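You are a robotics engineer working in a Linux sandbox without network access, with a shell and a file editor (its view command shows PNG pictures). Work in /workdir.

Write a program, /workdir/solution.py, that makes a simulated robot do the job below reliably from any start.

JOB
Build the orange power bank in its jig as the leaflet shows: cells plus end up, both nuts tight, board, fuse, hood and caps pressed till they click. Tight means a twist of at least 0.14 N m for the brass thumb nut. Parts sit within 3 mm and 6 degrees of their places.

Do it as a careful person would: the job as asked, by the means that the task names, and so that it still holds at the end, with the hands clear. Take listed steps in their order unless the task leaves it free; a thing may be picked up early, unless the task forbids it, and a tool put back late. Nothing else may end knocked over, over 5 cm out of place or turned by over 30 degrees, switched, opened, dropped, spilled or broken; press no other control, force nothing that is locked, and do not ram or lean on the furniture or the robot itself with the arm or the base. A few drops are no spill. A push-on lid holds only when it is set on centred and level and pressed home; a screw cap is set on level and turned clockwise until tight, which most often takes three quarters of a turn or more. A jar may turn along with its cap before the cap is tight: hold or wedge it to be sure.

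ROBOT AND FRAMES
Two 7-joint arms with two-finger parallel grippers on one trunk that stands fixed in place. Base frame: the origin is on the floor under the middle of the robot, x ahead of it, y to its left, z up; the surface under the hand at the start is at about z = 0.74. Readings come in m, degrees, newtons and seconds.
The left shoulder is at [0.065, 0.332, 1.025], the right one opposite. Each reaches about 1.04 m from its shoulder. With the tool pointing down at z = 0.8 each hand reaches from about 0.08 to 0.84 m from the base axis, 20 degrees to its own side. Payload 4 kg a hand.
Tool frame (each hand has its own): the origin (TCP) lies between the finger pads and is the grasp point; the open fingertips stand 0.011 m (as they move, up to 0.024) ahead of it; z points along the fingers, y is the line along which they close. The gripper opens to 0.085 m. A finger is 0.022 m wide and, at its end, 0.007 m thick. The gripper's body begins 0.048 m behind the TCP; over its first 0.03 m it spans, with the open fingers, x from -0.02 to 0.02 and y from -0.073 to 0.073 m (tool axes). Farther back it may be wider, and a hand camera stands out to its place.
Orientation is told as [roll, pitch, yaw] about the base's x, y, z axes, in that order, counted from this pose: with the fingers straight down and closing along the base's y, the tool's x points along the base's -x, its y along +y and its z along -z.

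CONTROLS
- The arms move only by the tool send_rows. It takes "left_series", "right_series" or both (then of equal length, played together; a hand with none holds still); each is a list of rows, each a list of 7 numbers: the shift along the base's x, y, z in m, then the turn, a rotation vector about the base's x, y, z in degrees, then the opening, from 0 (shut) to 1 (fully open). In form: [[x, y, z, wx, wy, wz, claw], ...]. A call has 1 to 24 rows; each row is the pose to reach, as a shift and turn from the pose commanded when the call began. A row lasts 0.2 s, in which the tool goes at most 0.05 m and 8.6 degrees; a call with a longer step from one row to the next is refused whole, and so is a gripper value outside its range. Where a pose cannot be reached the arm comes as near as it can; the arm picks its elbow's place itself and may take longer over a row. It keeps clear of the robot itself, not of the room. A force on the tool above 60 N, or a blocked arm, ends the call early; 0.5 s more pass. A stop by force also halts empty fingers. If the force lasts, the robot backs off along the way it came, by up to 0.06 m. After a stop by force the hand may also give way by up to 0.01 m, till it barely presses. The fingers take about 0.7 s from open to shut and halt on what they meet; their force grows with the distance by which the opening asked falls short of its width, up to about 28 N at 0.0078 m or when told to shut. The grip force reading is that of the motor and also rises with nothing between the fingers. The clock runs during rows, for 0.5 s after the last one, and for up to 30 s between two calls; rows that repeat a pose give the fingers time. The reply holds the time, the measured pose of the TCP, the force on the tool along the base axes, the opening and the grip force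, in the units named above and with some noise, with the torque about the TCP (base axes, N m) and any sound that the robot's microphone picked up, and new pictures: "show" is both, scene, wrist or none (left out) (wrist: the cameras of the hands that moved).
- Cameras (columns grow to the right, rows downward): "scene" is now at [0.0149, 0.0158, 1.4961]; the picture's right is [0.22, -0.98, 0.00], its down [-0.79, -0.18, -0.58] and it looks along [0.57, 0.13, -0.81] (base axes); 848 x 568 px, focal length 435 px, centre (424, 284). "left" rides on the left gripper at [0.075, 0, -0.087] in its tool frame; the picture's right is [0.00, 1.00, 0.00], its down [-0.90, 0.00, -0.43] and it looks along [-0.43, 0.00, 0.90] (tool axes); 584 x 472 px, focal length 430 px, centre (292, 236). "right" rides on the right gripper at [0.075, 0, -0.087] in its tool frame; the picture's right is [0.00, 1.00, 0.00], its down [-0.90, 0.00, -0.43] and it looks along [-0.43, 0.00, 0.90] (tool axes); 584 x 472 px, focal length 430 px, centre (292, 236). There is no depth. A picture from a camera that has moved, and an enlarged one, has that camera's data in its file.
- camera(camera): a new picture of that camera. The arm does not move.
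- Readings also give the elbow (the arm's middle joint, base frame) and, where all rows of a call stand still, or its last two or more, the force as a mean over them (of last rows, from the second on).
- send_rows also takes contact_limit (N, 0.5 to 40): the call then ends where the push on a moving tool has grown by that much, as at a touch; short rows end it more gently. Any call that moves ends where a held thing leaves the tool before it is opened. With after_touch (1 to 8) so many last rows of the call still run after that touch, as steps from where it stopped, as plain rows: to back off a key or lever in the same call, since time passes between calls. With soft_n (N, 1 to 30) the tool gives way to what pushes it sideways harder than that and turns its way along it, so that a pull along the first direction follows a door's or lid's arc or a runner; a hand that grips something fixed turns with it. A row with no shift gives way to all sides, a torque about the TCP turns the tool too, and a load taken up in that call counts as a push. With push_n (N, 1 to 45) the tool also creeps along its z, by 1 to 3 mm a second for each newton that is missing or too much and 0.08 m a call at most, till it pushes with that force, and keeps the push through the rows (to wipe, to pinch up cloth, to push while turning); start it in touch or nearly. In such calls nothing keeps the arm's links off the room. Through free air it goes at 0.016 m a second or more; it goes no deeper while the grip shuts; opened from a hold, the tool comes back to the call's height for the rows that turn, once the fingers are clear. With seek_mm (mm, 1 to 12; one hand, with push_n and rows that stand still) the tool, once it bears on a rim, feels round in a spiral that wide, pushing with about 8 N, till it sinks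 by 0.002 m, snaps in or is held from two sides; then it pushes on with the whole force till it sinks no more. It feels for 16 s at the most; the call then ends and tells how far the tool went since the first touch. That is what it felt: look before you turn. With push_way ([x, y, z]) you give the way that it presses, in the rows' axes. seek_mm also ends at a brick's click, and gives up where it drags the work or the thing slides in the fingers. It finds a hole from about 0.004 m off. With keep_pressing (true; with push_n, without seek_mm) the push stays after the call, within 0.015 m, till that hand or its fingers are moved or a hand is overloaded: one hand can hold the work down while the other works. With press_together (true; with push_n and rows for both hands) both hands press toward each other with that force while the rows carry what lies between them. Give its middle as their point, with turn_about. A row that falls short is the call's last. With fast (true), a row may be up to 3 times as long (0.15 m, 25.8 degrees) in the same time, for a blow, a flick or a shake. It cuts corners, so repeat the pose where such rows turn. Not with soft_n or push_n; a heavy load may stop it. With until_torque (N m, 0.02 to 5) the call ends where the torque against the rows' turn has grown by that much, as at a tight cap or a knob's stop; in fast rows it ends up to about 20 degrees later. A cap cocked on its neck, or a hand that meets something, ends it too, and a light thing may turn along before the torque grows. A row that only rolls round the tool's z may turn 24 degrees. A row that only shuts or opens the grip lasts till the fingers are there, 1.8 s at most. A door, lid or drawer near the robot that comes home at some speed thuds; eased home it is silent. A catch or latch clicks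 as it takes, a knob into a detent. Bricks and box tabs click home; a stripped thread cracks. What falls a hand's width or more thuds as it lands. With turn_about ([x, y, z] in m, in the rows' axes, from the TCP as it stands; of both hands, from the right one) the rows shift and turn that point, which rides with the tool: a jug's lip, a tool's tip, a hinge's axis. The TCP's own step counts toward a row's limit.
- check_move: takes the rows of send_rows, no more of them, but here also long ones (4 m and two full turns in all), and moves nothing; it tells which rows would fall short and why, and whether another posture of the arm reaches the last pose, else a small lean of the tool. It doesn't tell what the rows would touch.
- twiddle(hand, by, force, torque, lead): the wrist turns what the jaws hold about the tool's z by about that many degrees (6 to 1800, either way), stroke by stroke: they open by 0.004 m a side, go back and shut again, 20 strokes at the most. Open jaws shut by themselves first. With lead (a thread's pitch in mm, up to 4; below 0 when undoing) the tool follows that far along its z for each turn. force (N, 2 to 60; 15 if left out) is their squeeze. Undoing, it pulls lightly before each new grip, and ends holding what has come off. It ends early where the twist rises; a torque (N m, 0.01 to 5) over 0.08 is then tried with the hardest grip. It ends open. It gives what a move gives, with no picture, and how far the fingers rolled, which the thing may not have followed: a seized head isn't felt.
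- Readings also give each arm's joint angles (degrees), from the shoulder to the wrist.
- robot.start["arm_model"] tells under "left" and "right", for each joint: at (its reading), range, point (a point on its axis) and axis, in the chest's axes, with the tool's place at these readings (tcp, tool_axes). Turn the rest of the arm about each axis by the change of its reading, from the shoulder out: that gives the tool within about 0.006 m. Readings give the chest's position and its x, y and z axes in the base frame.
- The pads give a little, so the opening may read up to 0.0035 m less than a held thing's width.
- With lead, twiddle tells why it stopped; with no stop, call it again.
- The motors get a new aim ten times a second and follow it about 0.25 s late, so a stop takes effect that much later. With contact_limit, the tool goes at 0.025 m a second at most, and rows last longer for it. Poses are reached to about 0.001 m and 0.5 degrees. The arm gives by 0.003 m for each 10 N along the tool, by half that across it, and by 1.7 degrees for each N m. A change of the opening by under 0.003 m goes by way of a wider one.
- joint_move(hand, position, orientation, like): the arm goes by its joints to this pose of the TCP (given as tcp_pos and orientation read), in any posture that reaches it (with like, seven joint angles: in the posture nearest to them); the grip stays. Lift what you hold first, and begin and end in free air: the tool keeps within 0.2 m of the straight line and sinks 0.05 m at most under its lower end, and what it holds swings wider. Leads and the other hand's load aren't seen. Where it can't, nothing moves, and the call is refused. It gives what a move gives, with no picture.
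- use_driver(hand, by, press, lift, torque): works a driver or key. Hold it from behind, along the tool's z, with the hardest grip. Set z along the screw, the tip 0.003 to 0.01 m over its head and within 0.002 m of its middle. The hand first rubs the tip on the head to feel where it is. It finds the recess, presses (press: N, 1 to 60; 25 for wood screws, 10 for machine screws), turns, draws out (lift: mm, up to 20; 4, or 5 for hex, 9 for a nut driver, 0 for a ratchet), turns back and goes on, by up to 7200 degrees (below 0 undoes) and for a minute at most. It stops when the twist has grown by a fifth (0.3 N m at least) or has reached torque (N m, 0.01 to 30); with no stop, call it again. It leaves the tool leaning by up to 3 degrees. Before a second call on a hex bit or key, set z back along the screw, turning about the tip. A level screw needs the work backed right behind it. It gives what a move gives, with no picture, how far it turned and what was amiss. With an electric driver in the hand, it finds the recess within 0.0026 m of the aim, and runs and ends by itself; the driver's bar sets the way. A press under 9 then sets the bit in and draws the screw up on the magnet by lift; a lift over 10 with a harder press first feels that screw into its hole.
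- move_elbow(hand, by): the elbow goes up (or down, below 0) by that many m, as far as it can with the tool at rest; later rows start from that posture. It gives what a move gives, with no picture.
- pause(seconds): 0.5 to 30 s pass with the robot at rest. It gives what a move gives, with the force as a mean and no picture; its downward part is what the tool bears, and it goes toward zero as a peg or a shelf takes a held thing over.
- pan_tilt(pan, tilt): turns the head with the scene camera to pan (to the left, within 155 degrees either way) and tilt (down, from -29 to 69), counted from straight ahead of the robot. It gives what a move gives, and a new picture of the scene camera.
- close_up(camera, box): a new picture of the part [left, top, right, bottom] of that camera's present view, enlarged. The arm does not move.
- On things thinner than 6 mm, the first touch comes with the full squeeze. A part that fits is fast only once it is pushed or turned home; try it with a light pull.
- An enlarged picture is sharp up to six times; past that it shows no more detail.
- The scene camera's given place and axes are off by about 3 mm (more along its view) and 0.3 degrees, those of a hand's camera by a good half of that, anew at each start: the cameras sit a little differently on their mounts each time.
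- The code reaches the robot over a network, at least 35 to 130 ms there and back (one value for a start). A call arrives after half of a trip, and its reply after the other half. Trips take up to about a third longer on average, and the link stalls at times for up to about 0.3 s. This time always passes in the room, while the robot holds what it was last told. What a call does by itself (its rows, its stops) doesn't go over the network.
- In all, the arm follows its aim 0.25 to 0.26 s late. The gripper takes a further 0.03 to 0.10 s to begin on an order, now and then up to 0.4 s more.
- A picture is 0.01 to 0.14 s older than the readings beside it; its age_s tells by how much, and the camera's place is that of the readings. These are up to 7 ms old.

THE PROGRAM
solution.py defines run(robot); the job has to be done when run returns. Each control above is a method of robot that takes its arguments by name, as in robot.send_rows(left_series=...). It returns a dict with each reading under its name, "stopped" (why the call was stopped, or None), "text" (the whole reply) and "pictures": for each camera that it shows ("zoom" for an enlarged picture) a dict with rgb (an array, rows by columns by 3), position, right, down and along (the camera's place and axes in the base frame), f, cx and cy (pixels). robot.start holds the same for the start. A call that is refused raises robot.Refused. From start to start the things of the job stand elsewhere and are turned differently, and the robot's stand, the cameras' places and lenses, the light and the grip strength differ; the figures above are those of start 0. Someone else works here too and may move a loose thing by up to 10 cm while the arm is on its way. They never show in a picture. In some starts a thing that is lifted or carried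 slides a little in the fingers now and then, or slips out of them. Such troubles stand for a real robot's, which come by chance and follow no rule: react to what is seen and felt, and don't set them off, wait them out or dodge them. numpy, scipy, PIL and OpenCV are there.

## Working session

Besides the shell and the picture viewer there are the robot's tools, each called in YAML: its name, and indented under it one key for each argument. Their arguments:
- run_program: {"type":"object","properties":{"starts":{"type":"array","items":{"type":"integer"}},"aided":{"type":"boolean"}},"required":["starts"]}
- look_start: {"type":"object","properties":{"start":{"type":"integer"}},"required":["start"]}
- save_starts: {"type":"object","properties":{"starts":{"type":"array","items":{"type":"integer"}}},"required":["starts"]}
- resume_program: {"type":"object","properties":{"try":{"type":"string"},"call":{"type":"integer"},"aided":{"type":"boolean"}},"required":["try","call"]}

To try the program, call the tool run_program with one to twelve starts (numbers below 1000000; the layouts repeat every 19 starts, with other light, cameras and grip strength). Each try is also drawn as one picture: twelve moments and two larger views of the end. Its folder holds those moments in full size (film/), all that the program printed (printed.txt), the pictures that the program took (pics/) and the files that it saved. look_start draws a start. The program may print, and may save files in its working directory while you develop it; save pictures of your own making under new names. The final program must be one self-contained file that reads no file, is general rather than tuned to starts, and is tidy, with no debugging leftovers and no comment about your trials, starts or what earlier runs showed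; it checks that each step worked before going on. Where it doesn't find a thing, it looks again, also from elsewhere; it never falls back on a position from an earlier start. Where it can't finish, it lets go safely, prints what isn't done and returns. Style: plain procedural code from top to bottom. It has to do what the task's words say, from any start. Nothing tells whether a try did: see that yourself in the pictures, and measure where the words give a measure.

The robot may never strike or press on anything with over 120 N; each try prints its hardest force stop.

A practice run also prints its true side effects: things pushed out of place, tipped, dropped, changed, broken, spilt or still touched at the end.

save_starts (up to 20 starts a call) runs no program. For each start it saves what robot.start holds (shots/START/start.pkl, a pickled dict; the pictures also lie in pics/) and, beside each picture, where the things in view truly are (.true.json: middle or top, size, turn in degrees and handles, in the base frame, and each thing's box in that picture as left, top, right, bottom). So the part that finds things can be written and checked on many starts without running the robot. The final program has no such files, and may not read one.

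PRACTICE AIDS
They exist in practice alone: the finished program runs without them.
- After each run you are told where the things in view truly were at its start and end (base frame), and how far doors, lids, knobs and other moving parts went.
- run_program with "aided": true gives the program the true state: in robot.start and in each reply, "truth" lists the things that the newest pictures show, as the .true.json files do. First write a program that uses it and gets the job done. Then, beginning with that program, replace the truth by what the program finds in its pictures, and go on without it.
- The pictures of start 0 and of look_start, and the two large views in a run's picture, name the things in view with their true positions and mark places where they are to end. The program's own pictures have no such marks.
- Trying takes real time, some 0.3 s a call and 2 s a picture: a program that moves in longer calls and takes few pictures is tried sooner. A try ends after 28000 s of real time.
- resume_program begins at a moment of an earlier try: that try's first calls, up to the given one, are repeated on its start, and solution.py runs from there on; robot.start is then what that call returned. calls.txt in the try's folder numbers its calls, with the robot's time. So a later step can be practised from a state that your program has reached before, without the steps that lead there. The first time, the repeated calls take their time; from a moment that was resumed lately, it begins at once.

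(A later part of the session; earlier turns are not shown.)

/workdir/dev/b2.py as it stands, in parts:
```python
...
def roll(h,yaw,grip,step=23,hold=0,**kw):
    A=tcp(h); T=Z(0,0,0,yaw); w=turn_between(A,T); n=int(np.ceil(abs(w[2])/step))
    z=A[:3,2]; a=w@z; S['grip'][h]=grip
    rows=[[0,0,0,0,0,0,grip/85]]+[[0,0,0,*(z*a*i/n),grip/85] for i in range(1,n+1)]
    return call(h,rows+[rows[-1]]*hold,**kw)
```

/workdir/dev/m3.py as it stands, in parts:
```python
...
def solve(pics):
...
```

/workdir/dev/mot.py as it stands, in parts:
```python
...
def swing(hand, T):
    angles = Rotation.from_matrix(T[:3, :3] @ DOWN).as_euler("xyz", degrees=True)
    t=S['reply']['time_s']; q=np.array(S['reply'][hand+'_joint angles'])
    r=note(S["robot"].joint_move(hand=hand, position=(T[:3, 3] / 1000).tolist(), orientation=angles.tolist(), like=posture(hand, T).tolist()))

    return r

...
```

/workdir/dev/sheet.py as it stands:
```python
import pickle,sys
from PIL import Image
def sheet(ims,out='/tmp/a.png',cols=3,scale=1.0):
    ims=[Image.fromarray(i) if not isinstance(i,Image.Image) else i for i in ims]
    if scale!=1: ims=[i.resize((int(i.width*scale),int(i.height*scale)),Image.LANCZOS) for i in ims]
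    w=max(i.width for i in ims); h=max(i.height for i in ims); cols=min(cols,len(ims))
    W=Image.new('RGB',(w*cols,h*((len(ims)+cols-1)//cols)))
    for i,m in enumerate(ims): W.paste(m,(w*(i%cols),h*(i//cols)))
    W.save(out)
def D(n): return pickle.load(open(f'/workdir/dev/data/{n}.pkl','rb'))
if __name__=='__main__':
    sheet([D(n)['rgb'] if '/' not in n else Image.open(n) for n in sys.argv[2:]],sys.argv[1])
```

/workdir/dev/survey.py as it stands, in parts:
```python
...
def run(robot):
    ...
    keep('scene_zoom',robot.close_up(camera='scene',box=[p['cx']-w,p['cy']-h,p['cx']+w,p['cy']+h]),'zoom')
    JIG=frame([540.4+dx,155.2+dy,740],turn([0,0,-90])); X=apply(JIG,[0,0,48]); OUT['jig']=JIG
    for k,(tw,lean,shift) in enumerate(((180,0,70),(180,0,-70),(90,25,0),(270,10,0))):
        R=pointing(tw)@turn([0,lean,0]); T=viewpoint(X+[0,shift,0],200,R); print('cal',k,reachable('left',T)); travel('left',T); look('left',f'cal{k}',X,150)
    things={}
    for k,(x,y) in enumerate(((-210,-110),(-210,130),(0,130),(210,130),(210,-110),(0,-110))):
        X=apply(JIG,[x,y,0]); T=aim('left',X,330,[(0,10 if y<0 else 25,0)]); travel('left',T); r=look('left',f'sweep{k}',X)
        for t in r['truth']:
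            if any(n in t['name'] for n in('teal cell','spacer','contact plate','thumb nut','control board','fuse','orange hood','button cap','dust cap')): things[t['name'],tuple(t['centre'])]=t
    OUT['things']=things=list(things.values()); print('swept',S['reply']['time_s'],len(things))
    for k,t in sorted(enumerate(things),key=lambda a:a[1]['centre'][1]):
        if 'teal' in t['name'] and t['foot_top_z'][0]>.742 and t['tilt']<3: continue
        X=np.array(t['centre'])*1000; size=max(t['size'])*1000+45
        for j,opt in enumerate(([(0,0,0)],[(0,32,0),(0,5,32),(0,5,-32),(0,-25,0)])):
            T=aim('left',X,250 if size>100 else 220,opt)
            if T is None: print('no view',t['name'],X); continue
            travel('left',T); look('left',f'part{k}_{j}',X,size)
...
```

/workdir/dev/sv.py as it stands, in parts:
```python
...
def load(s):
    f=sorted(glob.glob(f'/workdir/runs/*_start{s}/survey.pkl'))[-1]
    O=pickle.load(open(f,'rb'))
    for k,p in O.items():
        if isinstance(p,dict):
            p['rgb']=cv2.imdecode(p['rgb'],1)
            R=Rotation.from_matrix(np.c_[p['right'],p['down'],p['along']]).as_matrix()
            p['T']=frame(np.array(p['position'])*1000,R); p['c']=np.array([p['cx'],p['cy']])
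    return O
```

View /tmp/a.png

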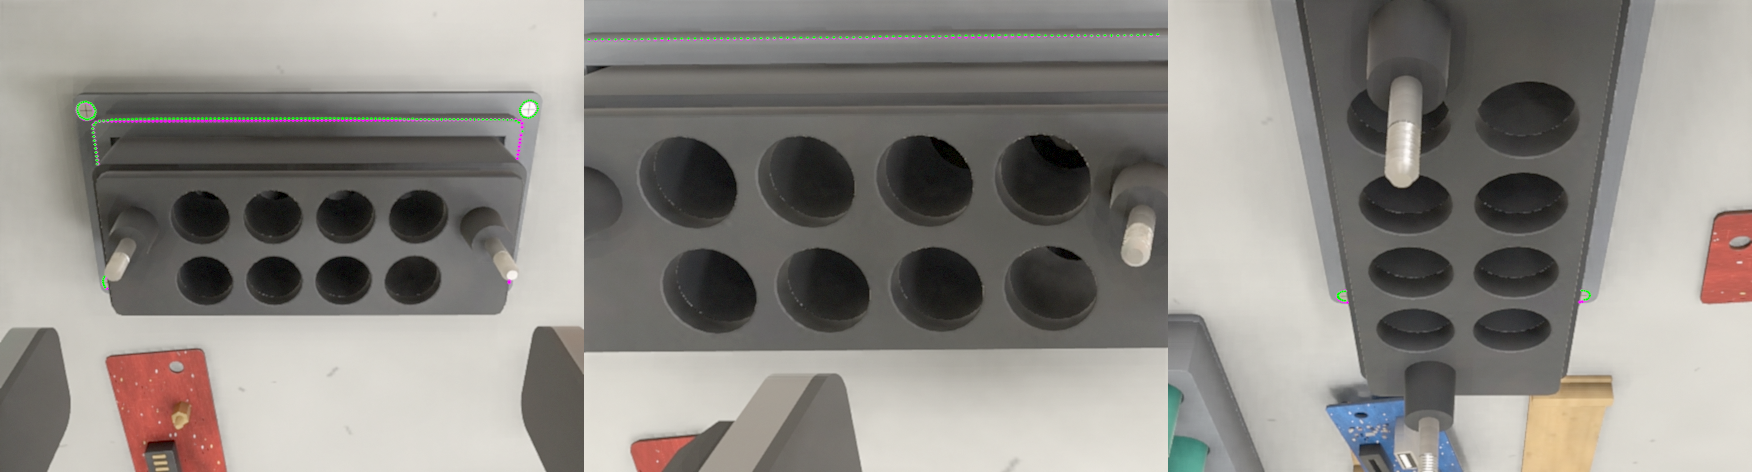

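```bash
mkdir -p /workdir/src; cd /workdir/src; cat > a_geom.py <<'E'
"""Build the orange power bank in its jig.

Lengths are in mm and angles in degrees. A pose is a 4 x 4 matrix. The jig and the parts have
their x axis along the long side, y toward the back and z up. The left hand does all the fitting;
the right hand fetches what lies too far off and turns upright what lies on its side.
"""
import cv2
import numpy as np
from scipy.optimize import least_squares
from scipy.spatial.transform import Rotation

S = {}
UP = np.array([0.0, 0, 1])
DOWN = np.diag([-1.0, 1, -1])


# ---------------------------------------------------------------- geometry

def turn(vector):
    return cv2.Rodrigues(np.radians(np.asarray(vector, float)))[0]


def turn_between(A, B):
    return np.degrees(Rotation.from_matrix(B[:3, :3] @ A[:3, :3].T).as_rotvec())


def frame(origin=(0, 0, 0), R=np.eye(3)):
    T = np.eye(4)
    T[:3, :3], T[:3, 3] = R, origin
    return T


def spun(angle):
    return frame(R=turn(angle * UP))


def shifted(T, by):
    return frame(T[:3, 3] + by, T[:3, :3])


def inv(T):
    return frame(-T[:3, :3].T @ T[:3, 3], T[:3, :3].T)


def apply(T, points):
    return np.asarray(points, float) @ T[:3, :3].T + T[:3, 3]


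def norm(v):
    return np.linalg.norm(v, axis=-1)


def unit(v):
    return v / (norm(v)[..., None] + 1e-12)


def heading(v):
    return np.degrees(np.arctan2(v[1], v[0]))


def tilt(T):
    return np.degrees(np.arccos(np.clip(T[2, 2], -1, 1)))


def disc(diameter, x=0, y=0, corners=24):
    a = np.arange(corners) * 2 * np.pi / corners
    return np.c_[x + diameter / 2 * np.cos(a), y + diameter / 2 * np.sin(a)]


def rect(length, width, x=0, y=0, r=0):
    arc = np.radians([0, 30, 60, 90] if r else [45])
    return np.array([(x + sx * (length / 2 - r) + r * np.cos(a + i * np.pi / 2),
                      y + sy * (width / 2 - r) + r * np.sin(a + i * np.pi / 2))
                     for i, (sx, sy) in enumerate([(1, 1), (-1, 1), (-1, -1), (1, -1)]) for a in arc])


E
cat > b_shapes.py <<'E'
from a_geom import *  #dev
# ---------------------------------------------------------------- shapes

def make_shape(solids, marks=(), step=2.0):
    """A solid is (outline, bottom, top, shade that is stronger inside it than around it).
    A mark on a top face is (outline, height, shade that is stronger around it than inside)."""
    edges, hulls, planes = [], [], []

    def add_edge(a, b, face, other_face, outward, key, is_mark):
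        n = max(1, round(norm(b - a) / step))
        for s in (np.arange(n) + 0.5) / n:
            edges.append((a + s * (b - a), unit(b - a), face, other_face, outward, key, is_mark, norm(b - a) / n))

    for outline, bottom, top, key in solids:
        low, high = (np.c_[outline, np.full(len(outline), z)] for z in (bottom, top))
        side = unit(np.cross(np.roll(low, -1, 0) - low, UP))
        hulls.append(np.r_[low, high])
        planes.append((np.r_[side, [UP, -UP]], np.r_[(side * low).sum(1), top, -bottom]))
        for i in range(len(low) if key else 0):
            add_edge(high[i - 1], high[i], side[i - 1], UP, side[i - 1] + UP, key, False)
            add_edge(low[i - 1], low[i], side[i - 1], -UP, side[i - 1] - UP, key, False)
            add_edge(low[i], high[i], side[i - 1], side[i], side[i - 1] + side[i], key, False)
    for outline, z, key in marks:
        ring = np.c_[outline, np.full(len(outline), z)]
        for a, b in zip(ring, np.roll(ring, -1, 0)):
            add_edge(a, b, UP, -UP, np.cross(UP, b - a), key, True)
    names = "point", "tangent", "face", "other_face", "outward", "key", "is_mark", "length"
    shape = {name: np.array(column) for name, column in zip(names, zip(*edges))}
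    corners = np.vstack(hulls)
    shape.update(solids=solids, marks=marks, hulls=hulls, planes=planes, corners=corners,
                 middle=(corners.min(0) + corners.max(0)) / 2, size=norm(np.ptp(corners, axis=0)))
    return shape


POCKETS = [(x, y) for y in (12, -12) for x in (-36, -12, 12, 36)]
STUDS = [(-57, 9), (57, 9)]
PEGS = [(-34, 8), (34, 8)]
PORTS = [(-24, -8), (24, -8)]

SHAPES = {
    "jig": make_shape(
        [(rect(144, 58, r=5), 0, 42, "dark"), (rect(139, 53, r=3), 42, 48, "dark"),
         (rect(180, 88, r=4), 0, 4, "dark"), (rect(157, 70.5), 4, 13, None)]
        + [(disc(12.5, *p, 8), 48, 62, None) for p in STUDS] + [(disc(5, *p, 8), 62, 82.5, None) for p in STUDS],
        [(disc(19.5, *p), 48, "light") for p in POCKETS]),
    "rack": make_shape([(rect(150, 74, r=4), 0, 20, "dark")], step=3),
    "bar": make_shape([(rect(160, 26, r=3), 0, 11, "dark")], step=3),
    "cell": make_shape([(disc(18.3), 0, 64.5, "teal")], [(disc(14), 64.5, "teal")]),
    "spacer": make_shape(
        [(rect(132, 49, r=4), 0, 11, "light")],
        [(disc(19.5, *p), 11, "light") for p in POCKETS] + [(disc(6.4, *p), 11, "light") for p in STUDS]),
    "plate": make_shape(
        [(rect(132, 46, r=3), 0, 1.6, "red"), (rect(30, 14, 0, -7), 1.6, 9, "not red")]
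        + [(disc(8, *p, 6), 1.6, 10, None) for p in PEGS] + [(disc(4, *p, 6), 10, 15.5, None) for p in PEGS],
        [(disc(6.4, *p), 1.6, "red") for p in STUDS]),
    "nut": make_shape([(disc(19.6), 0, 10, "yellow")], step=1.5),
    "board": make_shape(
        [(rect(84, 40, r=2), 0, 1.6, "blue"), (rect(23, 9, 0, 11), 1.6, 6.5, "not blue"),
         (rect(8, 8, 0, -8), 1.6, 6, "not blue"), (disc(4, 0, -8, 6), 6, 15, None)]
        + [(rect(14, 6.8, *p), 1.6, 16.6, "not blue") for p in PORTS],
        [(disc(5.2, *p), 1.6, "blue") for p in PEGS], 1.5),
    "fuse": make_shape(
        [(rect(19, 5.5), 0, 11.5, "yellow")] + [(rect(4.4, 0.8, x), -4.5, 0, "any") for x in (-4.6, 4.6)], step=1),
    "hood": make_shape(
        [(rect(144, 58, r=5), 0, 63, "orange")],
        [(rect(12.6, 5.6, *p), 63, "light") for p in PORTS] + [(disc(8.5, 0, -8), 63, "light")]),
    "black cap": make_shape([(rect(19, 12, r=3), 0, 8, "dark"), (rect(11.6, 4.4), -4, 0, "dark")], step=1),
    "blue cap": make_shape([(disc(14), 0, 7.5, "blue"), (disc(7.2, corners=12), -3.8, 0, "blue")], step=1),
}


E
cat > c_fit.py <<'E'
from b_shapes import *  #dev
# ---------------------------------------------------------------- fitting shapes to pictures

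SHADES = {"light": (0.33, 0.33, 0.33), "dark": (-0.33, -0.33, -0.33), "any": (0.33, 0.33, 0.33),
          "teal": (-1, 0.8, 0.2), "red": (1, -0.7, -0.3), "not red": (-1, 0.7, 0.3), "blue": (-1, 0, 1),
          "not blue": (1, 0, -1), "yellow": (0.5, 0.5, -1), "orange": (1, 0, -1)}


def project(pic, points):
    d = apply(inv(pic["T"]), points)
    return d[..., :2] / np.maximum(d[..., 2:], 1) * pic["f"] + pic["centre"]


def in_view(pic, uv, border=4):
    return ((uv > border) & (uv < np.array(pic["log"].shape[1::-1]) - border)).all(-1)


def sample(image, uv):
    uv = (uv - 0.5).astype(np.float32)
    return cv2.remap(image, uv[..., 0], uv[..., 1], cv2.INTER_LINEAR, borderMode=cv2.BORDER_REPLICATE)


def hidden(shape, T, points, eye, grow=-0.15):
    """Tells for each point whether the shape lies between it and the eye."""
    points, eye = apply(inv(T), points), apply(inv(T), eye)
    hit = np.zeros(len(points), bool)
    for normals, offsets in shape["planes"]:
        t = (offsets + grow - points @ normals.T) / ((rate := (eye - points) @ normals.T) + 1e-9)
        hit |= np.maximum(np.where(rate < 0, t, 0).max(1), 0) < np.where(rate >= 0, t, 1).min(1)
    return hit


def silhouette(pic, shape, T, grow=0.0):
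    mask = np.zeros(pic["log"].shape[:2], np.uint8)
    for hull in shape["hulls"]:
        outline = cv2.convexHull(np.int32(project(pic, apply(T, hull))))
        cv2.fillConvexPoly(mask, outline, 1)
        width = 2 * grow * pic["f"] / norm(apply(T, hull.mean(0)) - pic["T"][:3, 3])
        cv2.polylines(mask, [outline], True, 1, int(np.clip(width, 1, 200)))
    return mask > 0


def find_edges(shape, T, pic, reach):
    """Looks across the shape's visible outline, as far as reach, for the picture's edges."""
    eye = pic["T"][:3, 3]
    to_eye = unit(apply(inv(T), eye) - shape["point"])
    a, b = (to_eye * shape["face"]).sum(1), (to_eye * shape["other_face"]).sum(1)
    i = np.flatnonzero(np.where(shape["is_mark"], a > 0.3, a * b < 0))
    X = apply(T, shape["point"][i])
    uv = project(pic, X)
    seen = in_view(pic, uv) & ~hidden(shape, T, X, eye)
    seen[seen] = ~pic["covered"][tuple(np.int32(uv[seen]).T[::-1])]
    i, X, uv = i[seen], X[seen], uv[seen]
    if len(i) < 3:
        return None
    tangent = shape["tangent"][i] @ T[:3, :3].T
    across = np.cross(unit(X - eye), tangent)
    length = shape["length"][i] * norm(across)
    across = unit(across) * np.sign((across * (shape["outward"][i] @ T[:3, :3].T)).sum(1))[:, None]
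    normal = unit((across @ pic["T"][:3, :3])[:, :2])
    scale = ((project(pic, X + 0.1 * across) - uv) * normal).sum(1) * 10 + 1e-6
    span = max(reach * scale.mean(), 2.5)
    pitch = max(span / 16, 0.5)
    gap = int(np.ceil(max(1.5, 0.15 * scale.mean()) / pitch))
    steps = np.arange(-round(span / pitch) - gap, round(span / pitch) + gap + 1) * pitch
    line, aside = uv[:, None] + steps[:, None] * normal[:, None], normal[:, None, ::-1] * (1.5, -1.5)
    colours = sum(sample(pic["log"], line + s * aside) for s in (-1, 0, 1)) / 3
    profile = (colours * np.array([SHADES[key] for key in shape["key"][i]])[:, None]).sum(2)
    drop, at = profile[:, :-2 * gap] - profile[:, 2 * gap:], steps[gap:-gap]
    drop = np.where((shape["key"][i] == "any")[:, None], np.abs(drop), drop)
    best = np.argmax(np.minimum(drop, 0.3 + 0.3 * drop) * np.exp(-0.7 * (at / span) ** 2), 1)
    near = np.clip(best[:, None] + np.arange(-gap, gap + 1), 0, len(at) - 1)
    mass = np.take_along_axis(drop, near, 1)
    strength = mass.max(1)
    mass = np.maximum(mass - 0.5 * strength[:, None], 1e-6)
    offset = (mass * at[near]).sum(1) / mass.sum(1)
    return dict(index=i, X=X, across=across, error=offset / scale, scale=scale, length=length, normal=normal,
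                uv=uv + offset[:, None] * normal, weight=length * np.clip(strength / 0.1 - 0.4, 0, 1))


def fit(shape, T, pics, reaches, spread=(30, 30, 30, 30, 30, 30), guess=None, axes=np.eye(3)):
    """Draws the pose onto the edges in the pictures. The spread tells how far it is likely to be
    shifted along and turned about the axes from the guess. Returns the pose and the share of
    the outline that was found."""
    guess = T if guess is None else guess
    basis = np.kron(np.eye(2), axes)
    prior = basis @ np.diag(1 / np.square(spread)) @ basis.T
    for reach in reaches:
        found = [e for pic in pics if (e := find_edges(shape, T, pic, reach))]
        if not found:
            return T, 0.0
        e = {key: np.concatenate([each[key] for each in found]) for key in found[0]}
        centre = apply(T, shape["middle"])
        J = np.c_[e["across"], np.radians(np.cross(e["X"] - centre, e["across"]))]
        drift = np.r_[centre - apply(guess, shape["middle"]), turn_between(guess, T)]
        noise, rest = np.maximum(reach / 4, 0.35 / e["scale"]), e["error"] / 2
        for _ in range(4):
            w = e["weight"] / (noise ** 2 + rest ** 2) / 10
            step = np.linalg.solve(J.T * w @ J + prior, J.T * w @ e["error"] - prior @ drift)
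            rest = e["error"] - J @ step
        T = frame(centre + step[:3], turn(step[3:])) @ shifted(T, -centre)
    agreed = e["weight"] * np.exp(-(rest / (reach / 2 + 0.7 / e["scale"])) ** 2)
    return T, agreed.sum() / (e["length"].sum() + 10)


E
cat > /workdir/dev/t.py <<'E'
import sys,pickle,glob,time; sys.path[:0]=['/workdir/src','/workdir/dev']
from c_fit import *
from sheet import sheet
np.set_printoptions(precision=2,suppress=True,linewidth=200)
def mk(p,fix=np.eye(4)):
    rgb=p['rgb'] if p['rgb'].ndim==3 else cv2.imdecode(p['rgb'],1)
    R=Rotation.from_matrix(np.c_[p['right'],p['down'],p['along']]).as_matrix()
    return dict(rgb=rgb,log=cv2.GaussianBlur(np.log(rgb+np.float32(12)),(0,0),.8),T=frame(np.array(p['position'])*1000,R)@fix,f=p['f'],centre=np.array([p['cx'],p['cy']]),covered=np.zeros(rgb.shape[:2],bool),tcp=p.get('tcp'),op=p.get('op'),truth=p.get('truth'))
def raw(s): return pickle.load(open(sorted(glob.glob(f'/workdir/runs/*_start{s}/survey.pkl'))[-1],'rb'))
def draw(pic,items,reach=None,txt=None,s=1):
    im=cv2.resize(pic['rgb'] if 'rgb' in pic else np.uint8(np.clip(np.exp(pic['log'])-12,0,255)),None,fx=s,fy=s,interpolation=cv2.INTER_CUBIC).copy()
    for k,T in items:
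        e=find_edges(SHAPES[k],T,pic,reach or 1)
        if not e: continue
        for u in project(pic,e['X']): cv2.circle(im,tuple(np.int32((u*s-.5)*16)),14,(255,0,255),-1,cv2.LINE_AA,4)
        if reach:
            for u,w in zip(e['uv'],e['weight']/e['length']):
                if w>.3: cv2.circle(im,tuple(np.int32((u*s-.5)*16)),12,(0,255,0),-1,cv2.LINE_AA,4)
    if txt: cv2.putText(im,txt,(5,30),0,1,(255,255,0),2)
    return im
NAME={'teal cell':'cell','white cell spacer':'spacer','red contact plate':'plate','brass thumb nut':'nut','blue control board':'board','yellow fuse':'fuse','orange hood':'hood','blue button cap':'blue cap','black dust cap':'black cap'}
def tpose(t):
    k=NAME[t['name']]; R=turn(UP*t['yaw'])@turn([90 if t['tilt']>60 else 0,0,0]); return k,frame(np.array(t['centre'])*1000-R@SHAPES[k]['middle'],R)
E
cd /workdir/dev; cat > t1.py <<'E'
from t import *
from collections import defaultdict
D=defaultdict(list)
for s in range(19,38):
    O=raw(s); J=O['jig']; pics=[mk(O[f'sweep{i}']) for i in range(6)]
    items=[tpose(t) for t in O['things'] if t['tilt']<3 or 'fuse' in t['name']]+[('jig',J),('bar',J@frame([190,40,0])),('rack',J@frame([-175,125,0]))]
    for p in pics:
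        L=p['log']; med=np.median(L[:300].reshape(-1,3),0)
        c=(L-L.mean(2,keepdims=True)).reshape(-1,3)[::7]; l=L.mean(2).ravel()[::7]; top=L.reshape(-1,3)[::7][(l>np.percentile(l,45))&(l<np.percentile(l,95))]; med=np.median(top,0)
        D['table'].append(med)
        for k,T in items:
            u=project(p,apply(T,SHAPES[k]['middle']))
            if not(40<u[0]<544 and 40<u[1]<280): continue
            m=cv2.erode(np.uint8(silhouette(p,SHAPES[k],T)),np.ones((5,5)))>0; m[300:]=0
            if m.sum()>10: D[k].append(np.median(L[m]-med,0))
for k,v in D.items():
    v=np.array(v); f=np.c_[v.mean(1),v[:,0]-v[:,1],v[:,1]-v[:,2]]
    print(f'{k:10s}',len(v),*[np.percentile(f[:,j],[0,10,50,90,100]) for j in range(3)])
E
python t1.py
```

```text
table      114 [4.88 5.02 5.16 5.31 5.5 ] [-0.03 -0.01  0.02  0.07  0.14] [0.01 0.03 0.05 0.09 0.16]
board      8 [-0.94 -0.66 -0.5  -0.47 -0.46] [-0.37 -0.28 -0.21 -0.19 -0.18] [-0.42 -0.38 -0.35 -0.33 -0.33]
cell       162 [-0.71 -0.58 -0.01  0.26  0.35] [-0.74 -0.62 -0.2  -0.02 -0.  ] [-0.07 -0.02  0.02  0.11  0.12]
rack       21 [-0.74 -0.6  -0.56 -0.54 -0.51] [-0.23 -0.1  -0.09 -0.07 -0.07] [-0.09 -0.08 -0.07 -0.05 -0.03]
nut        40 [-0.55 -0.31 -0.01  0.32  0.43] [-0.04 -0.01  0.12  0.2   0.22] [-0.01  0.06  0.61  0.71  0.78]
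hood       22 [-0.47 -0.45 -0.24 -0.17 -0.15] [0.38 0.39 0.46 0.53 0.54] [0.6  0.62 0.7  0.83 0.92]
blue cap   19 [-0.5  -0.48 -0.21 -0.11 -0.04] [-0.58 -0.55 -0.37 -0.28 -0.23] [-0.46 -0.45 -0.37 -0.31 -0.26]
spacer     23 [-0.37 -0.05  0.08  0.2   0.29] [-0.02  0.01  0.01  0.02  0.02] [-0.02 -0.01  0.02  0.03  0.04]
fuse       14 [-0.41 -0.35 -0.19 -0.07 -0.04] [0.05 0.1  0.15 0.16 0.17] [0.5  0.63 0.78 1.06 1.11]
bar        19 [-0.35 -0.34 -0.31 -0.25 -0.22] [-0.03 -0.03 -0.02 -0.01 -0.  ] [-0.08 -0.07 -0.07 -0.06 -0.06]
jig        19 [-0.8  -0.79 -0.74 -0.71 -0.7 ] [-0.02 -0.01 -0.01 -0.01 -0.  ] [-0.05 -0.05 -0.04 -0.04 -0.03]
plate      5 [-1.01 -1.   -0.7  -0.68 -0.68] [0.71 0.72 0.75 0.87 0.89] [0.02 0.03 0.04 0.09 0.1 ]
black cap  3 [-1.32 -1.28 -1.13 -1.11 -1.1 ] [0.01 0.01 0.01 0.02 0.02] [-0.04 -0.04 -0.03 -0.01 -0.01]
```

```bash
cd /workdir/src; sed -i 's/"nut": make_shape(\[(disc(19.6), 0, 10, "yellow")\], step=1.5)/"nut": make_shape([(disc(19.6), 0, 10, "brass")], [(disc(6.4), 10, "brass")], 1.5)/' b_shapes.py
sed -i 's/"yellow": (0.5, 0.5, -1), "orange": (1, 0, -1)}/"yellow": (0.5, 0.5, -1), "brass": (0.7, 0.7, -0.8), "orange": (1, 0, -1)}/' c_fit.py
cat > d_find.py <<'E'
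from c_fit import *  #dev
# ---------------------------------------------------------------- finding things

# Ranges of lightness, red over green and green over blue, as logarithms against the bench top.
COLOURS = {
    "jig": [(-3, -0.55), (-0.15, 0.15), (-0.15, 0.15)], "hood": [(-1.2, 0.3), (0.28, 0.8), (0.35, 1.6)],
    "cell": [(-1.6, 0.3), (-1.5, -0.2), (-0.08, 0.4)], "rack": [(-1, -0.3), (-0.14, 0.03), (-0.16, -0.03)],
    "bar": [(-0.6, -0.12), (-0.08, 0.03), (-0.14, -0.035)], "plate": [(-1.5, -0.3), (0.4, 1.4), (-0.15, 0.22)],
    "board": [(-1.3, 0.1), (-0.9, -0.08), (-0.9, -0.18)], "spacer": [(0.07, 1), (-0.06, 0.08), (-0.06, 0.1)],
    "fuse": [(-1, 0.5), (-0.05, 0.3), (0.4, 2)], "nut": [(-1.2, 0.7), (-0.08, 0.4), (0.15, 1.3)],
    "blue cap": [(-1.1, 0.3), (-0.9, -0.12), (-0.8, -0.18)], "black cap": [(-3, -0.85), (-0.15, 0.15), (-0.15, 0.15)]}
COUNT = {"cell": 8, "nut": 2, "black cap": 2}
SMALL = ("fuse", "nut", "blue cap", "black cap")
ROUND = ("cell", "nut", "blue cap")
MISTAKEN_FOR = {"jig": ("rack", "bar", "black cap"), "rack": ("bar", "black cap"), "bar": ("black cap",),
                "hood": ("plate", "fuse", "nut", "black cap"), "cell": ("cell", "nut", "black cap"),
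                "plate": ("fuse", "nut", "black cap"), "board": ("blue cap", "black cap")}
ON_SIDE, ON_END, OVERTURNED = turn([90, 0, 0]), turn([0, 90, 0]), turn([180, 0, 0])
RESTS = {"cell": [np.eye(3), ON_END], "nut": [np.eye(3), ON_END], "blue cap": [np.eye(3), ON_END, OVERTURNED],
         "fuse": [ON_SIDE, np.eye(3), ON_END, OVERTURNED], "black cap": [np.eye(3), ON_SIDE, ON_END, OVERTURNED]}
PITCH = 1.5
BENCH = np.stack(np.meshgrid(np.arange(-335, 440, PITCH), np.arange(-350, 235, PITCH)), -1)


def tint(pic):
    if "tint" not in pic:
        pixels = pic["log"][::4, ::4][~pic["covered"][::4, ::4]]
        low, high = np.percentile(pixels.mean(1), [45, 95])
        log = pic["log"] - np.median(pixels[(pixels.mean(1) >= low) & (pixels.mean(1) <= high)], 0)
        pic["tint"] = np.dstack([log.mean(2), log[..., 0] - log[..., 1], log[..., 1] - log[..., 2]])
    return pic["tint"]


def coloured(pic, kind):
    return cv2.inRange(tint(pic), *map(tuple, np.transpose(COLOURS[kind]).tolist())) > 0


def from_above(pics, masks, blinds, z):
    """Lays each picture's mask on the bench at height z; NaN where the picture doesn't show it."""
    points, layers = apply(S["bench"], np.dstack([BENCH, np.full(BENCH.shape[:2], z)])), []
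    for pic, mask, blind in zip(pics, masks, blinds):
        uv = project(pic, points)
        layers.append(np.where(in_view(pic, uv), sample(np.float32(np.where(blind, np.nan, mask)), uv), np.nan))
    return np.array(layers)


def stencil(shape, T):
    """The view from above: the body counts for, its holes and its surroundings against."""
    half = int(shape["size"] / 2 / PITCH) + 6
    body, holes = np.zeros((2, 2 * half + 1, 2 * half + 1), np.uint8)
    cv2.fillConvexPoly(body, cv2.convexHull(np.int32(np.round(apply(T, shape["hulls"][0])[:, :2] / PITCH + half))), 1)
    for outline, z, key in shape["marks"] if tilt(T) < 1 and shape is not SHAPES["jig"] else ():
        ring = outline.mean(0) + 0.8 * (outline - outline.mean(0))
        cv2.fillConvexPoly(holes, np.int32(np.round(ring @ T[:2, :2].T / PITCH + T[:2, 3] / PITCH + half)), 1)
    around = cv2.dilate(body, np.ones((9, 9))) > cv2.dilate(body, np.ones((3, 3)))
    against = around / around.sum() + holes / max(holes.sum(), 1)
    return np.float32((body > holes) / (body > holes).sum() - against / against.sum())


def resting(kind, R, x=0.0, y=0.0):
    """The pose, against the bench, of a thing that rests there with this turn."""
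    shape = SHAPES[kind]
    return frame([*([x, y] - (R @ shape["middle"])[:2]), -(shape["corners"] @ R[2]).min()], R)


def spots(kind, rest, pics, known, count):
    """The likeliest poses of this kind of thing, judged by colour and outline from above."""
    shape, blinds = SHAPES[kind], [pic["covered"].copy() for pic in pics]
    for thing in known:
        if kind in MISTAKEN_FOR.get(thing["kind"], ()) or thing["kind"] in SMALL:
            for pic, blind in zip(pics, blinds):
                blind |= silhouette(pic, SHAPES[thing["kind"]], thing["T"], 2)
    top = apply(resting(kind, rest), shape["hulls"][0])[:, 2].max()
    layers = from_above(pics, [coloured(pic, kind) for pic in pics], blinds, top)
    seen = np.isfinite(layers).sum(0)
    layers = np.nan_to_num(layers)
    plan = layers.max(0) if kind in SMALL else layers.sum(0) / np.maximum(seen, 1)
    yaws = [0] if kind in ROUND and rest[2, 2] > 0.9 else np.arange(0, 180, 30 if kind in SMALL else 7.5)
    poses = [resting(kind, turn(yaw * UP) @ rest) for yaw in yaws]
    scores = np.array([cv2.filter2D(np.float32(plan), -1, stencil(shape, T)) for T in poses])
    best, found = scores.max(0), []
    while len(found) < count and best.max() > 0.25:
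        at = np.unravel_index(best.argmax(), best.shape)
        found.append(S["bench"] @ shifted(poses[scores[:, at[0], at[1]].argmax()], [*BENCH[at], 0]))
        best[norm(BENCH - BENCH[at]) < min(shape["size"] / 3, 40) + 6 * (kind in SMALL) - 9 * (kind == "cell")] = 0
    return found


def match(kind, T, pics):
    """How well the colours in the pictures bear out this pose, from 0 to 1."""
    shape, inside, spill = SHAPES[kind], [], []
    for pic in pics:
        mask, body, rim = coloured(pic, kind), silhouette(pic, shape, T), silhouette(pic, shape, T, 2.5)
        inside.append(mask[body & ~pic["covered"]])
        spill.append(mask[rim & ~body & ~pic["covered"]])
    inside, spill = np.concatenate(inside), np.concatenate(spill)
    return inside.sum() / (len(inside) + 20) - 0.5 * spill.sum() / (len(spill) + 20)


def variants(kind, T):
    """The ways in which a thing seen at about this pose may lie."""
    shape = SHAPES[kind]
    if kind not in SMALL:
        ends = [0] if kind in ("jig", "rack", "bar") or kind == "cell" and tilt(T) < 45 else [0, 180]
        middle = apply(T, shape["middle"])
        return [frame(middle) @ spun(angle) @ shifted(T, -middle) for angle in ends]
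    middle, poses = apply(T, shape["middle"]), []
    for rest in RESTS[kind]:
        level = abs(rest[2, 2]) > 0.9
        for yaw in [0] if level and kind in ROUND else range(0, 180 if level else 360, 30):
            R = turn(yaw * UP) @ rest
            poses.append(frame(middle - R @ shape["middle"], R))
    return poses


def settle(kind, guesses, pics, reach, spread):
    """Fits all guesses roughly and the better ones closely; returns the best pose and its score."""
    shape = SHAPES[kind]
    rough = [(*fit(shape, T, pics, (reach, reach * 0.6, reach * 0.35), spread), T) for T in guesses]
    reaches = [r for r in (5, 3, 2, 1.5, 1, 0.7) if r < max(reach * 0.4, 1.1)]
    close = [fit(shape, T, pics, reaches, spread, guess) for T, _, guess in sorted(rough, key=lambda r: -r[1])[:6]]
    return max(close, key=lambda r: r[1])


def take_stock(pics, known, kinds):
    """Adds to the known things those of these kinds that are still missing, as far as they show."""
    for kind in kinds:
        for rest in RESTS[kind] if kind == "cell" else RESTS.get(kind, [np.eye(3)])[:1]:
            missing = COUNT.get(kind, 1) - sum(thing["kind"] == kind for thing in known)
            if missing <= 0:
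                break
            upright = kind in ("hood", "rack", "bar") or kind == "cell" and rest[2, 2] > 0.9
            spread = (20, 20, 2, 1, 1, 20) if upright else (20, 20, 6, 10, 10, 20)
            reach = 4 if kind in SMALL or kind == "cell" else 12
            found = []
            for seed in spots(kind, rest, pics, known, missing + 3):
                near = [pic for pic in pics if in_view(pic, project(pic, apply(seed, SHAPES[kind]["middle"])), -20)]
                T, score = settle(kind, variants(kind, seed), near, reach, spread)
                found.append((score * match(kind, T, near) ** 0.5 if match(kind, T, near) > 0 else 0, T))
                S.setdefault("dbg", []).append((kind, T, score, match(kind, T, near)))  #dev
            for score, T in sorted(found, key=lambda f: -f[0]):
                taken = any(t["kind"] == kind and norm(middle_of(t) - apply(T, SHAPES[kind]["middle"])) < 11 for t in known)
                if score > 0.2 and missing > 0 and not taken:
                    known.append(dict(kind=kind, T=T, placed=False))
                    missing -= 1


def middle_of(thing):
    return apply(thing["T"], SHAPES[thing["kind"]]["middle"])


E
cat > c2_grip.py <<'E'
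from c_fit import *  #dev
# ---------------------------------------------------------------- the gripper

MOUNT = frame([75, 0, -87], np.array([[0, 1, 0], [-0.9026, 0, -0.4305], [-0.4305, 0, 0.9026]]).T)


def fingertip(width):
    """How far the fingertips stand ahead of the TCP at this opening."""
    return np.sqrt(57.5 ** 2 - (width / 2 - 5.5) ** 2) - 33


def lattice(x, y, z):
    return np.stack(np.meshgrid(x, y, z), -1).reshape(-1, 3)


def finger(width, opening):
    """Points on the pad, its backing and the links of one finger, between two openings."""
    tip, y = fingertip(width), opening / 2
    rim = [(0, 0), (3, 0), (6, 0), (8.5, 0.7), (10.3, 2.5), (11, 5), (11, 8), (11, 12), (11, 17), (11, 23), (11, 30)]
    pad = [(side * x, across, tip - back) for x, back in rim for side in (-1, 1)
           for across in np.linspace(width / 2, y + 6.5, 2 + int((opening - width + 13) / 8))]
    backing = lattice([-7, -2.5, 2.5, 7], [y + 10, y + 13.5], [tip - 6, tip - 14, tip - 24])
    links = np.r_[lattice([-20, -10, 0, 10, 20], [width / 2, y + 8, y + 16], [tip - 38, tip - 48]),
                  lattice([-12, 0, 12], [y + 24], [tip - 34]), lattice([-14, 0, 14], [y + 33], [tip - 45])]
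    return np.array(pad), backing, links


def gripper(width, opening):
    """Points on the two fingertips, and points on the rest of the hand and the wrist."""
    pad, backing, links = finger(width, opening)
    half = np.r_[links, lattice([-16, 0, 16], np.linspace(opening / 2 + 33, 64 + opening / 8, 3)[1:], [-52, -66, -85]),
                 lattice([-20, -7, 7, 20], [0, 12, 24], [-48]), lattice([60, 72, 85, 97], [0, 12, 24], [-68, -113]),
                 lattice([97], [0, 12, 24], [-83, -98]), lattice([-28, -41, -54], [0, 12, 24], [-68, -120])]
    rings = [np.c_[disc(d, corners=16), np.full(16, z)] for d, z in ((76, -72), (80, -110), (90, -160), (96, -230), (110, -310))]
    tips = np.r_[pad, backing]
    return np.r_[tips, tips * (1, -1, 1)], np.vstack([half, half * (1, -1, 1), *rings])


def finger_mask(pic, tool, opening):
    """Where the hand's own fingers stand in its camera's picture."""
    mask = np.zeros(pic["log"].shape[:2], np.uint8)
    pad, backing, links = finger(opening, opening)
    for piece in (np.r_[pad, pad - 12 * UP], np.r_[backing, links, links - 20 * UP]):
        for side in (1, -1):
            outline = cv2.convexHull(np.int32(np.clip(project(pic, apply(tool, piece * (1, side, 1))), -9000, 9000)))
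            cv2.fillConvexPoly(mask, outline, 1)
            cv2.polylines(mask, [outline], True, 1, int(pic["f"] / 60))
    return mask > 0


E
sed -i 's/^from c_fit import \*  #dev/from c2_grip import *  #dev/' d_find.py
cd /workdir/dev; sed -i 's/^from c_fit import \*/from d_find import */' t.py; cat >> t.py <<'E'
def mkw(p,fix=np.eye(4)):
    q=mk(p,fix); q['covered']=finger_mask(q,q['tcp'],q['op']); return q
E
cat > t2.py <<'E'
from t import *
ims=[]
for s in map(int,sys.argv[1:]):
    t0=time.time(); O=raw(s); S['bench']=J=O['jig']; pics=[mkw(O[f'sweep{i}']) for i in range(6)]; S['dbg']=[]
    known=[dict(kind='jig',T=J,placed=True)]; take_stock(pics,known,[k for k in COLOURS if k!='jig'])
    out=[]
    for t in O['things']:
        k,T=tpose(t); c=[x for x in known if x['kind']==k]
        if not c: out.append(f'{k} MISSING'); continue
        x=min(c,key=lambda x:norm(middle_of(x)-np.array(t['centre'])*1000)); d=norm(middle_of(x)-np.array(t['centre'])*1000); dy=(heading(x['T'][:,0])-t['yaw']+180)%360-180
        if k in('fuse','black cap'): dy=(dy+90)%180-90
        if k in ROUND: dy=0
        if d>4 or abs(dy)>6 or abs(tilt(x['T'])-t['tilt'])>8: out.append(f'{k} d={d:.0f} dyaw={dy:.0f} tilt {tilt(x["T"]):.0f}/{t["tilt"]}')
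    acc=lambda T:any(T is x['T'] for x in known)
    lo=[f'{k}:{a:.2f}/{m:.2f}' for k,T,a,m in S['dbg'] if acc(T) and a*max(m,0)**.5<.36]; hi=[f'{k}:{a:.2f}/{m:.2f}' for k,T,a,m in S['dbg'] if not acc(T) and a*max(m,0)**.5>.2 and not any(x['kind']==k and norm(middle_of(x)-apply(T,SHAPES[k]['middle']))<11 for x in known)]
    print(s,len(known),f'{time.time()-t0:.0f}s',out,'LO',lo,'HI',hi,flush=True)
    pickle.dump(known,open(f'/tmp/known{s}.pkl','wb'))
ims=[draw(p,[(x['kind'],x['T']) for x in known]) for p in pics]
for im,p in zip(ims,pics): im[...,1][p['covered']]+=40
sheet(ims)
E
python t2.py 19 21
```

```text
19 20 15s ['nut d=3 dyaw=0 tilt 106/0', 'nut d=262 dyaw=0 tilt 106/0', 'board MISSING'] LO ['nut:0.43/0.34'] HI ['hood:0.45/0.64', 'rack:0.43/0.36', 'bar:0.52/0.66', 'bar:0.46/0.64', 'plate:0.41/0.80', 'plate:0.39/0.56', 'plate:0.26/0.58', 'fuse:0.49/0.61', 'blue cap:0.37/0.61', 'blue cap:0.47/0.65', 'blue cap:0.43/0.63', 'black cap:0.45/0.39', 'black cap:0.47/0.47', 'black cap:0.51/0.36']
21 20 18s ['plate d=12 dyaw=0 tilt 5/0', 'nut d=1 dyaw=0 tilt 115/0', 'nut d=93 dyaw=0 tilt 115/0', 'fuse d=7 dyaw=-0 tilt 84/90', 'hood MISSING'] LO [] HI ['rack:0.41/0.31', 'bar:0.57/0.72', 'bar:0.50/0.61', 'plate:0.42/0.86', 'plate:0.54/0.65', 'board:0.34/0.45', 'fuse:0.44/0.66', 'fuse:0.49/0.45', 'nut:0.56/0.75', 'nut:0.32/0.41', 'black cap:0.57/0.71', 'black cap:0.56/0.49', 'black cap:0.59/0.66']
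```

View /tmp/a.png

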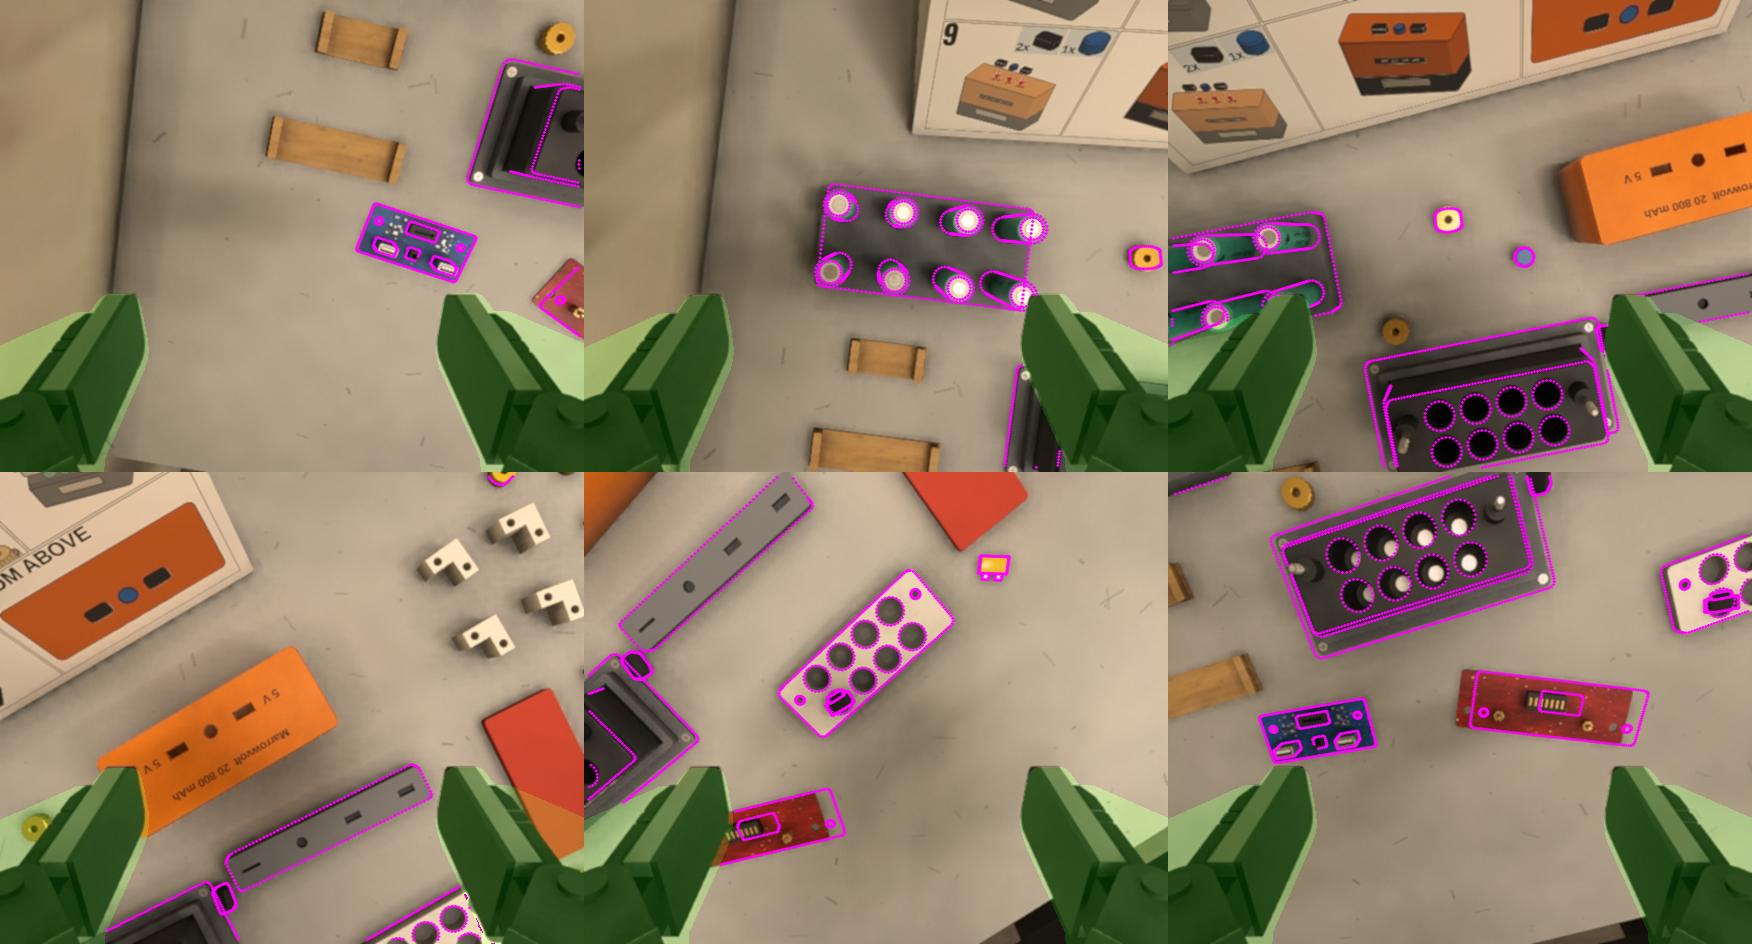

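```bash
cd /workdir/src; python - <<'E'
import re
s=open('d_find.py').read()
s=s.replace("against = around / around.sum() + holes / max(holes.sum(), 1)","against = around + 3.0 * holes")
s=s.replace('''    return inside.sum() / (len(inside) + 20) - 0.5 * spill.sum() / (len(spill) + 20)''','''    return max(inside.sum() / (len(inside) + 20) - 0.5 * spill.sum() / (len(spill) + 20), 0.01)''')
s=s.replace('''    return max(close, key=lambda r: r[1])
''','''    return max(((T, share * match(kind, T, pics) ** 0.5 * (1 if usual(kind, T) else 0.85)) for T, share in close),
               key=lambda r: r[1])
''')
s=s.replace('''def settle(''','''def usual(kind, T):
    return kind == "fuse" or tilt(T) < 40


def settle(''')
s=s.replace('''                T, score = settle(kind, variants(kind, seed), near, reach, spread)
                found.append((score * match(kind, T, near) ** 0.5 if match(kind, T, near) > 0 else 0, T))
                S.setdefault("dbg", []).append((kind, T, score, match(kind, T, near)))  #dev
            for score, T in sorted(found, key=lambda f: -f[0]):''','''                found.append(settle(kind, variants(kind, seed), near, reach, spread))
                S.setdefault("dbg", []).append((kind, *found[-1], match(kind, found[-1][0], near)))  #dev
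            for T, score in sorted(found, key=lambda f: -f[1]):''')
s=s.replace('"hood": [(-1.2, 0.3), (0.28, 0.8), (0.35, 1.6)]','"hood": [(-1.2, 0.4), (0.25, 0.9), (0.3, 1.6)]')
s=s.replace('(-0.08, 0.4), (0.15, 1.3)]','(-0.08, 0.4), (0.15, 1.0)]').replace("while len(found) < count and best.max() > 0.25:","floor = max(0.2, 0.4 * best.max())\n    while len(found) < count and best.max() > floor:")
s=s.replace("np.arange(-335, 440, PITCH)","np.arange(-335, 420, PITCH)")
open('d_find.py','w').write(s)
s=open('b_shapes.py').read()
s=s.replace('[(disc(6.4), 10, "brass")], 1.5)','step=1.5)')
open('b_shapes.py','w').write(s)
E
cd ../dev; sed -i "s/a\*max(m,0)\*\*.5<.36/a<.45/; s/a\*max(m,0)\*\*.5>.2/a>.3/" t2.py; export OMP_NUM_THREADS=1 OPENBLAS_NUM_THREADS=1; (python t2.py 19 21 23 25 27 29 31 33 35 37 > /tmp/o1 & python t2.py 20 22 24 26 28 30 32 34 36 >/tmp/o2; wait); sort -n /tmp/o1 /tmp/o2 | tr -d "'"
```

```text
19 21 21s [nut d=2 dyaw=0 tilt 12/0, nut d=262 dyaw=0 tilt 12/0] LO [cell:0.40/0.51, cell:0.39/0.58, nut:0.27/0.66] HI [hood:0.41/0.72, hood:0.36/0.64, bar:0.43/0.66, bar:0.37/0.64, plate:0.37/0.80, fuse:0.39/0.61, black cap:0.30/0.44]
20 21 22s [cell d=5 dyaw=0 tilt 2/0, nut d=3 dyaw=0 tilt 13/0, blue cap d=3 dyaw=0 tilt 10/0] LO [cell:0.34/0.45, cell:0.39/0.54, cell:0.44/0.55, cell:0.35/0.57, rack:0.44/0.49] HI [bar:0.33/0.60, bar:0.37/0.65, plate:0.32/0.78, fuse:0.38/0.58, nut:0.45/0.67, black cap:0.61/0.79, black cap:0.33/0.58]
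22 21 19s [spacer d=4 dyaw=-1 tilt 3/0, fuse d=3 dyaw=-1 tilt 19/90, blue cap d=4 dyaw=0 tilt 11/0] LO [cell:0.40/0.51, cell:0.45/0.57, cell:0.42/0.59, spacer:0.43/0.37] HI [hood:0.33/0.56, rack:0.34/0.43, plate:0.38/0.83, plate:0.37/0.58, plate:0.30/0.54, fuse:0.37/0.57, black cap:0.42/0.68, black cap:0.34/0.65]
24 21 18s [nut d=2 dyaw=0 tilt 17/0, nut d=5 dyaw=0 tilt 5/0, fuse d=5 dyaw=1 tilt 92/90] LO [cell:0.37/0.49, cell:0.40/0.54] HI [hood:0.38/0.64, hood:0.40/0.66, rack:0.39/0.43, bar:0.30/0.57, plate:0.33/0.81, plate:0.33/0.56, fuse:0.30/0.59, fuse:0.33/0.44, nut:0.33/0.71, black cap:0.51/0.75, black cap:0.50/0.71, black cap:0.42/0.66]
26 21 15s [nut d=4 dyaw=0 tilt 10/0, nut d=3 dyaw=0 tilt 17/0, fuse d=2 dyaw=-1 tilt 20/90, blue cap d=9 dyaw=0 tilt 4/0] LO [cell:0.41/0.46, cell:0.39/0.53, blue cap:0.42/0.48] HI [hood:0.40/0.66, hood:0.37/0.65, bar:0.34/0.57, plate:0.35/0.75, fuse:0.33/0.56, fuse:0.40/0.58, fuse:0.39/0.47, black cap:0.46/0.72, black cap:0.43/0.70]Traceback (most recent call last):
  File "/workdir/dev/t2.py", line 5, in <module>
    known=[dict(kind='jig',T=J,placed=True)]; take_stock(pics,known,[k for k in COLOURS if k!='jig'])
                                              ~~~~~~~~~~^^^^^^^^^^^^^^^^^^^^^^^^^^^^^^^^^^^^^^^^^^^^^
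  File "/workdir/src/d_find.py", line 144, in take_stock
    found.append(settle(kind, variants(kind, seed), near, reach, spread))
                 ~~~~~~^^^^^^^^^^^^^^^^^^^^^^^^^^^^^^^^^^^^^^^^^^^^^^^^^
  File "/workdir/src/d_find.py", line 127, in settle
    return max(((T, share * match(kind, T, pics) ** 0.5 * (1 if usual(kind, T) else 0.85)) for T, share in close),
               key=lambda r: r[1])
  File "/workdir/src/d_find.py", line 127, in <genexpr>
    return max(((T, share * match(kind, T, pics) ** 0.5 * (1 if usual(kind, T) else 0.85)) for T, share in close),
                            ~~~~~^^^^^^^^^^^^^^^
  File "/workdir/src/d_find.py", line 97, in match
    inside, spill = np.concatenate(inside), np.concatenate(spill)
                    ~~~~~~~~~~~~~~^^^^^^^^
ValueError: need at least one array to concatenate
Traceback (most recent call last):
  File "/workdir/dev/t2.py", line 5, in <module>
    known=[dict(kind='jig',T=J,placed=True)]; take_stock(pics,known,[k for k in COLOURS if k!='jig'])
                                              ~~~~~~~~~~^^^^^^^^^^^^^^^^^^^^^^^^^^^^^^^^^^^^^^^^^^^^^
  File "/workdir/src/d_find.py", line 144, in take_stock
    found.append(settle(kind, variants(kind, seed), near, reach, spread))
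                 ~~~~~~^^^^^^^^^^^^^^^^^^^^^^^^^^^^^^^^^^^^^^^^^^^^^^^^^
  File "/workdir/src/d_find.py", line 127, in settle
    return max(((T, share * match(kind, T, pics) ** 0.5 * (1 if usual(kind, T) else 0.85)) for T, share in close),
  File "/workdir/src/d_find.py", line 127, in <genexpr>
    return max(((T, share * match(kind, T, pics) ** 0.5 * (1 if usual(kind, T) else 0.85)) for T, share in close),
                            ~~~~~^^^^^^^^^^^^^^^
  File "/workdir/src/d_find.py", line 97, in match
    inside, spill = np.concatenate(inside), np.concatenate(spill)
                    ~~~~~~~~~~~~~~^^^^^^^^
ValueError: need at least one array to concatenate
```

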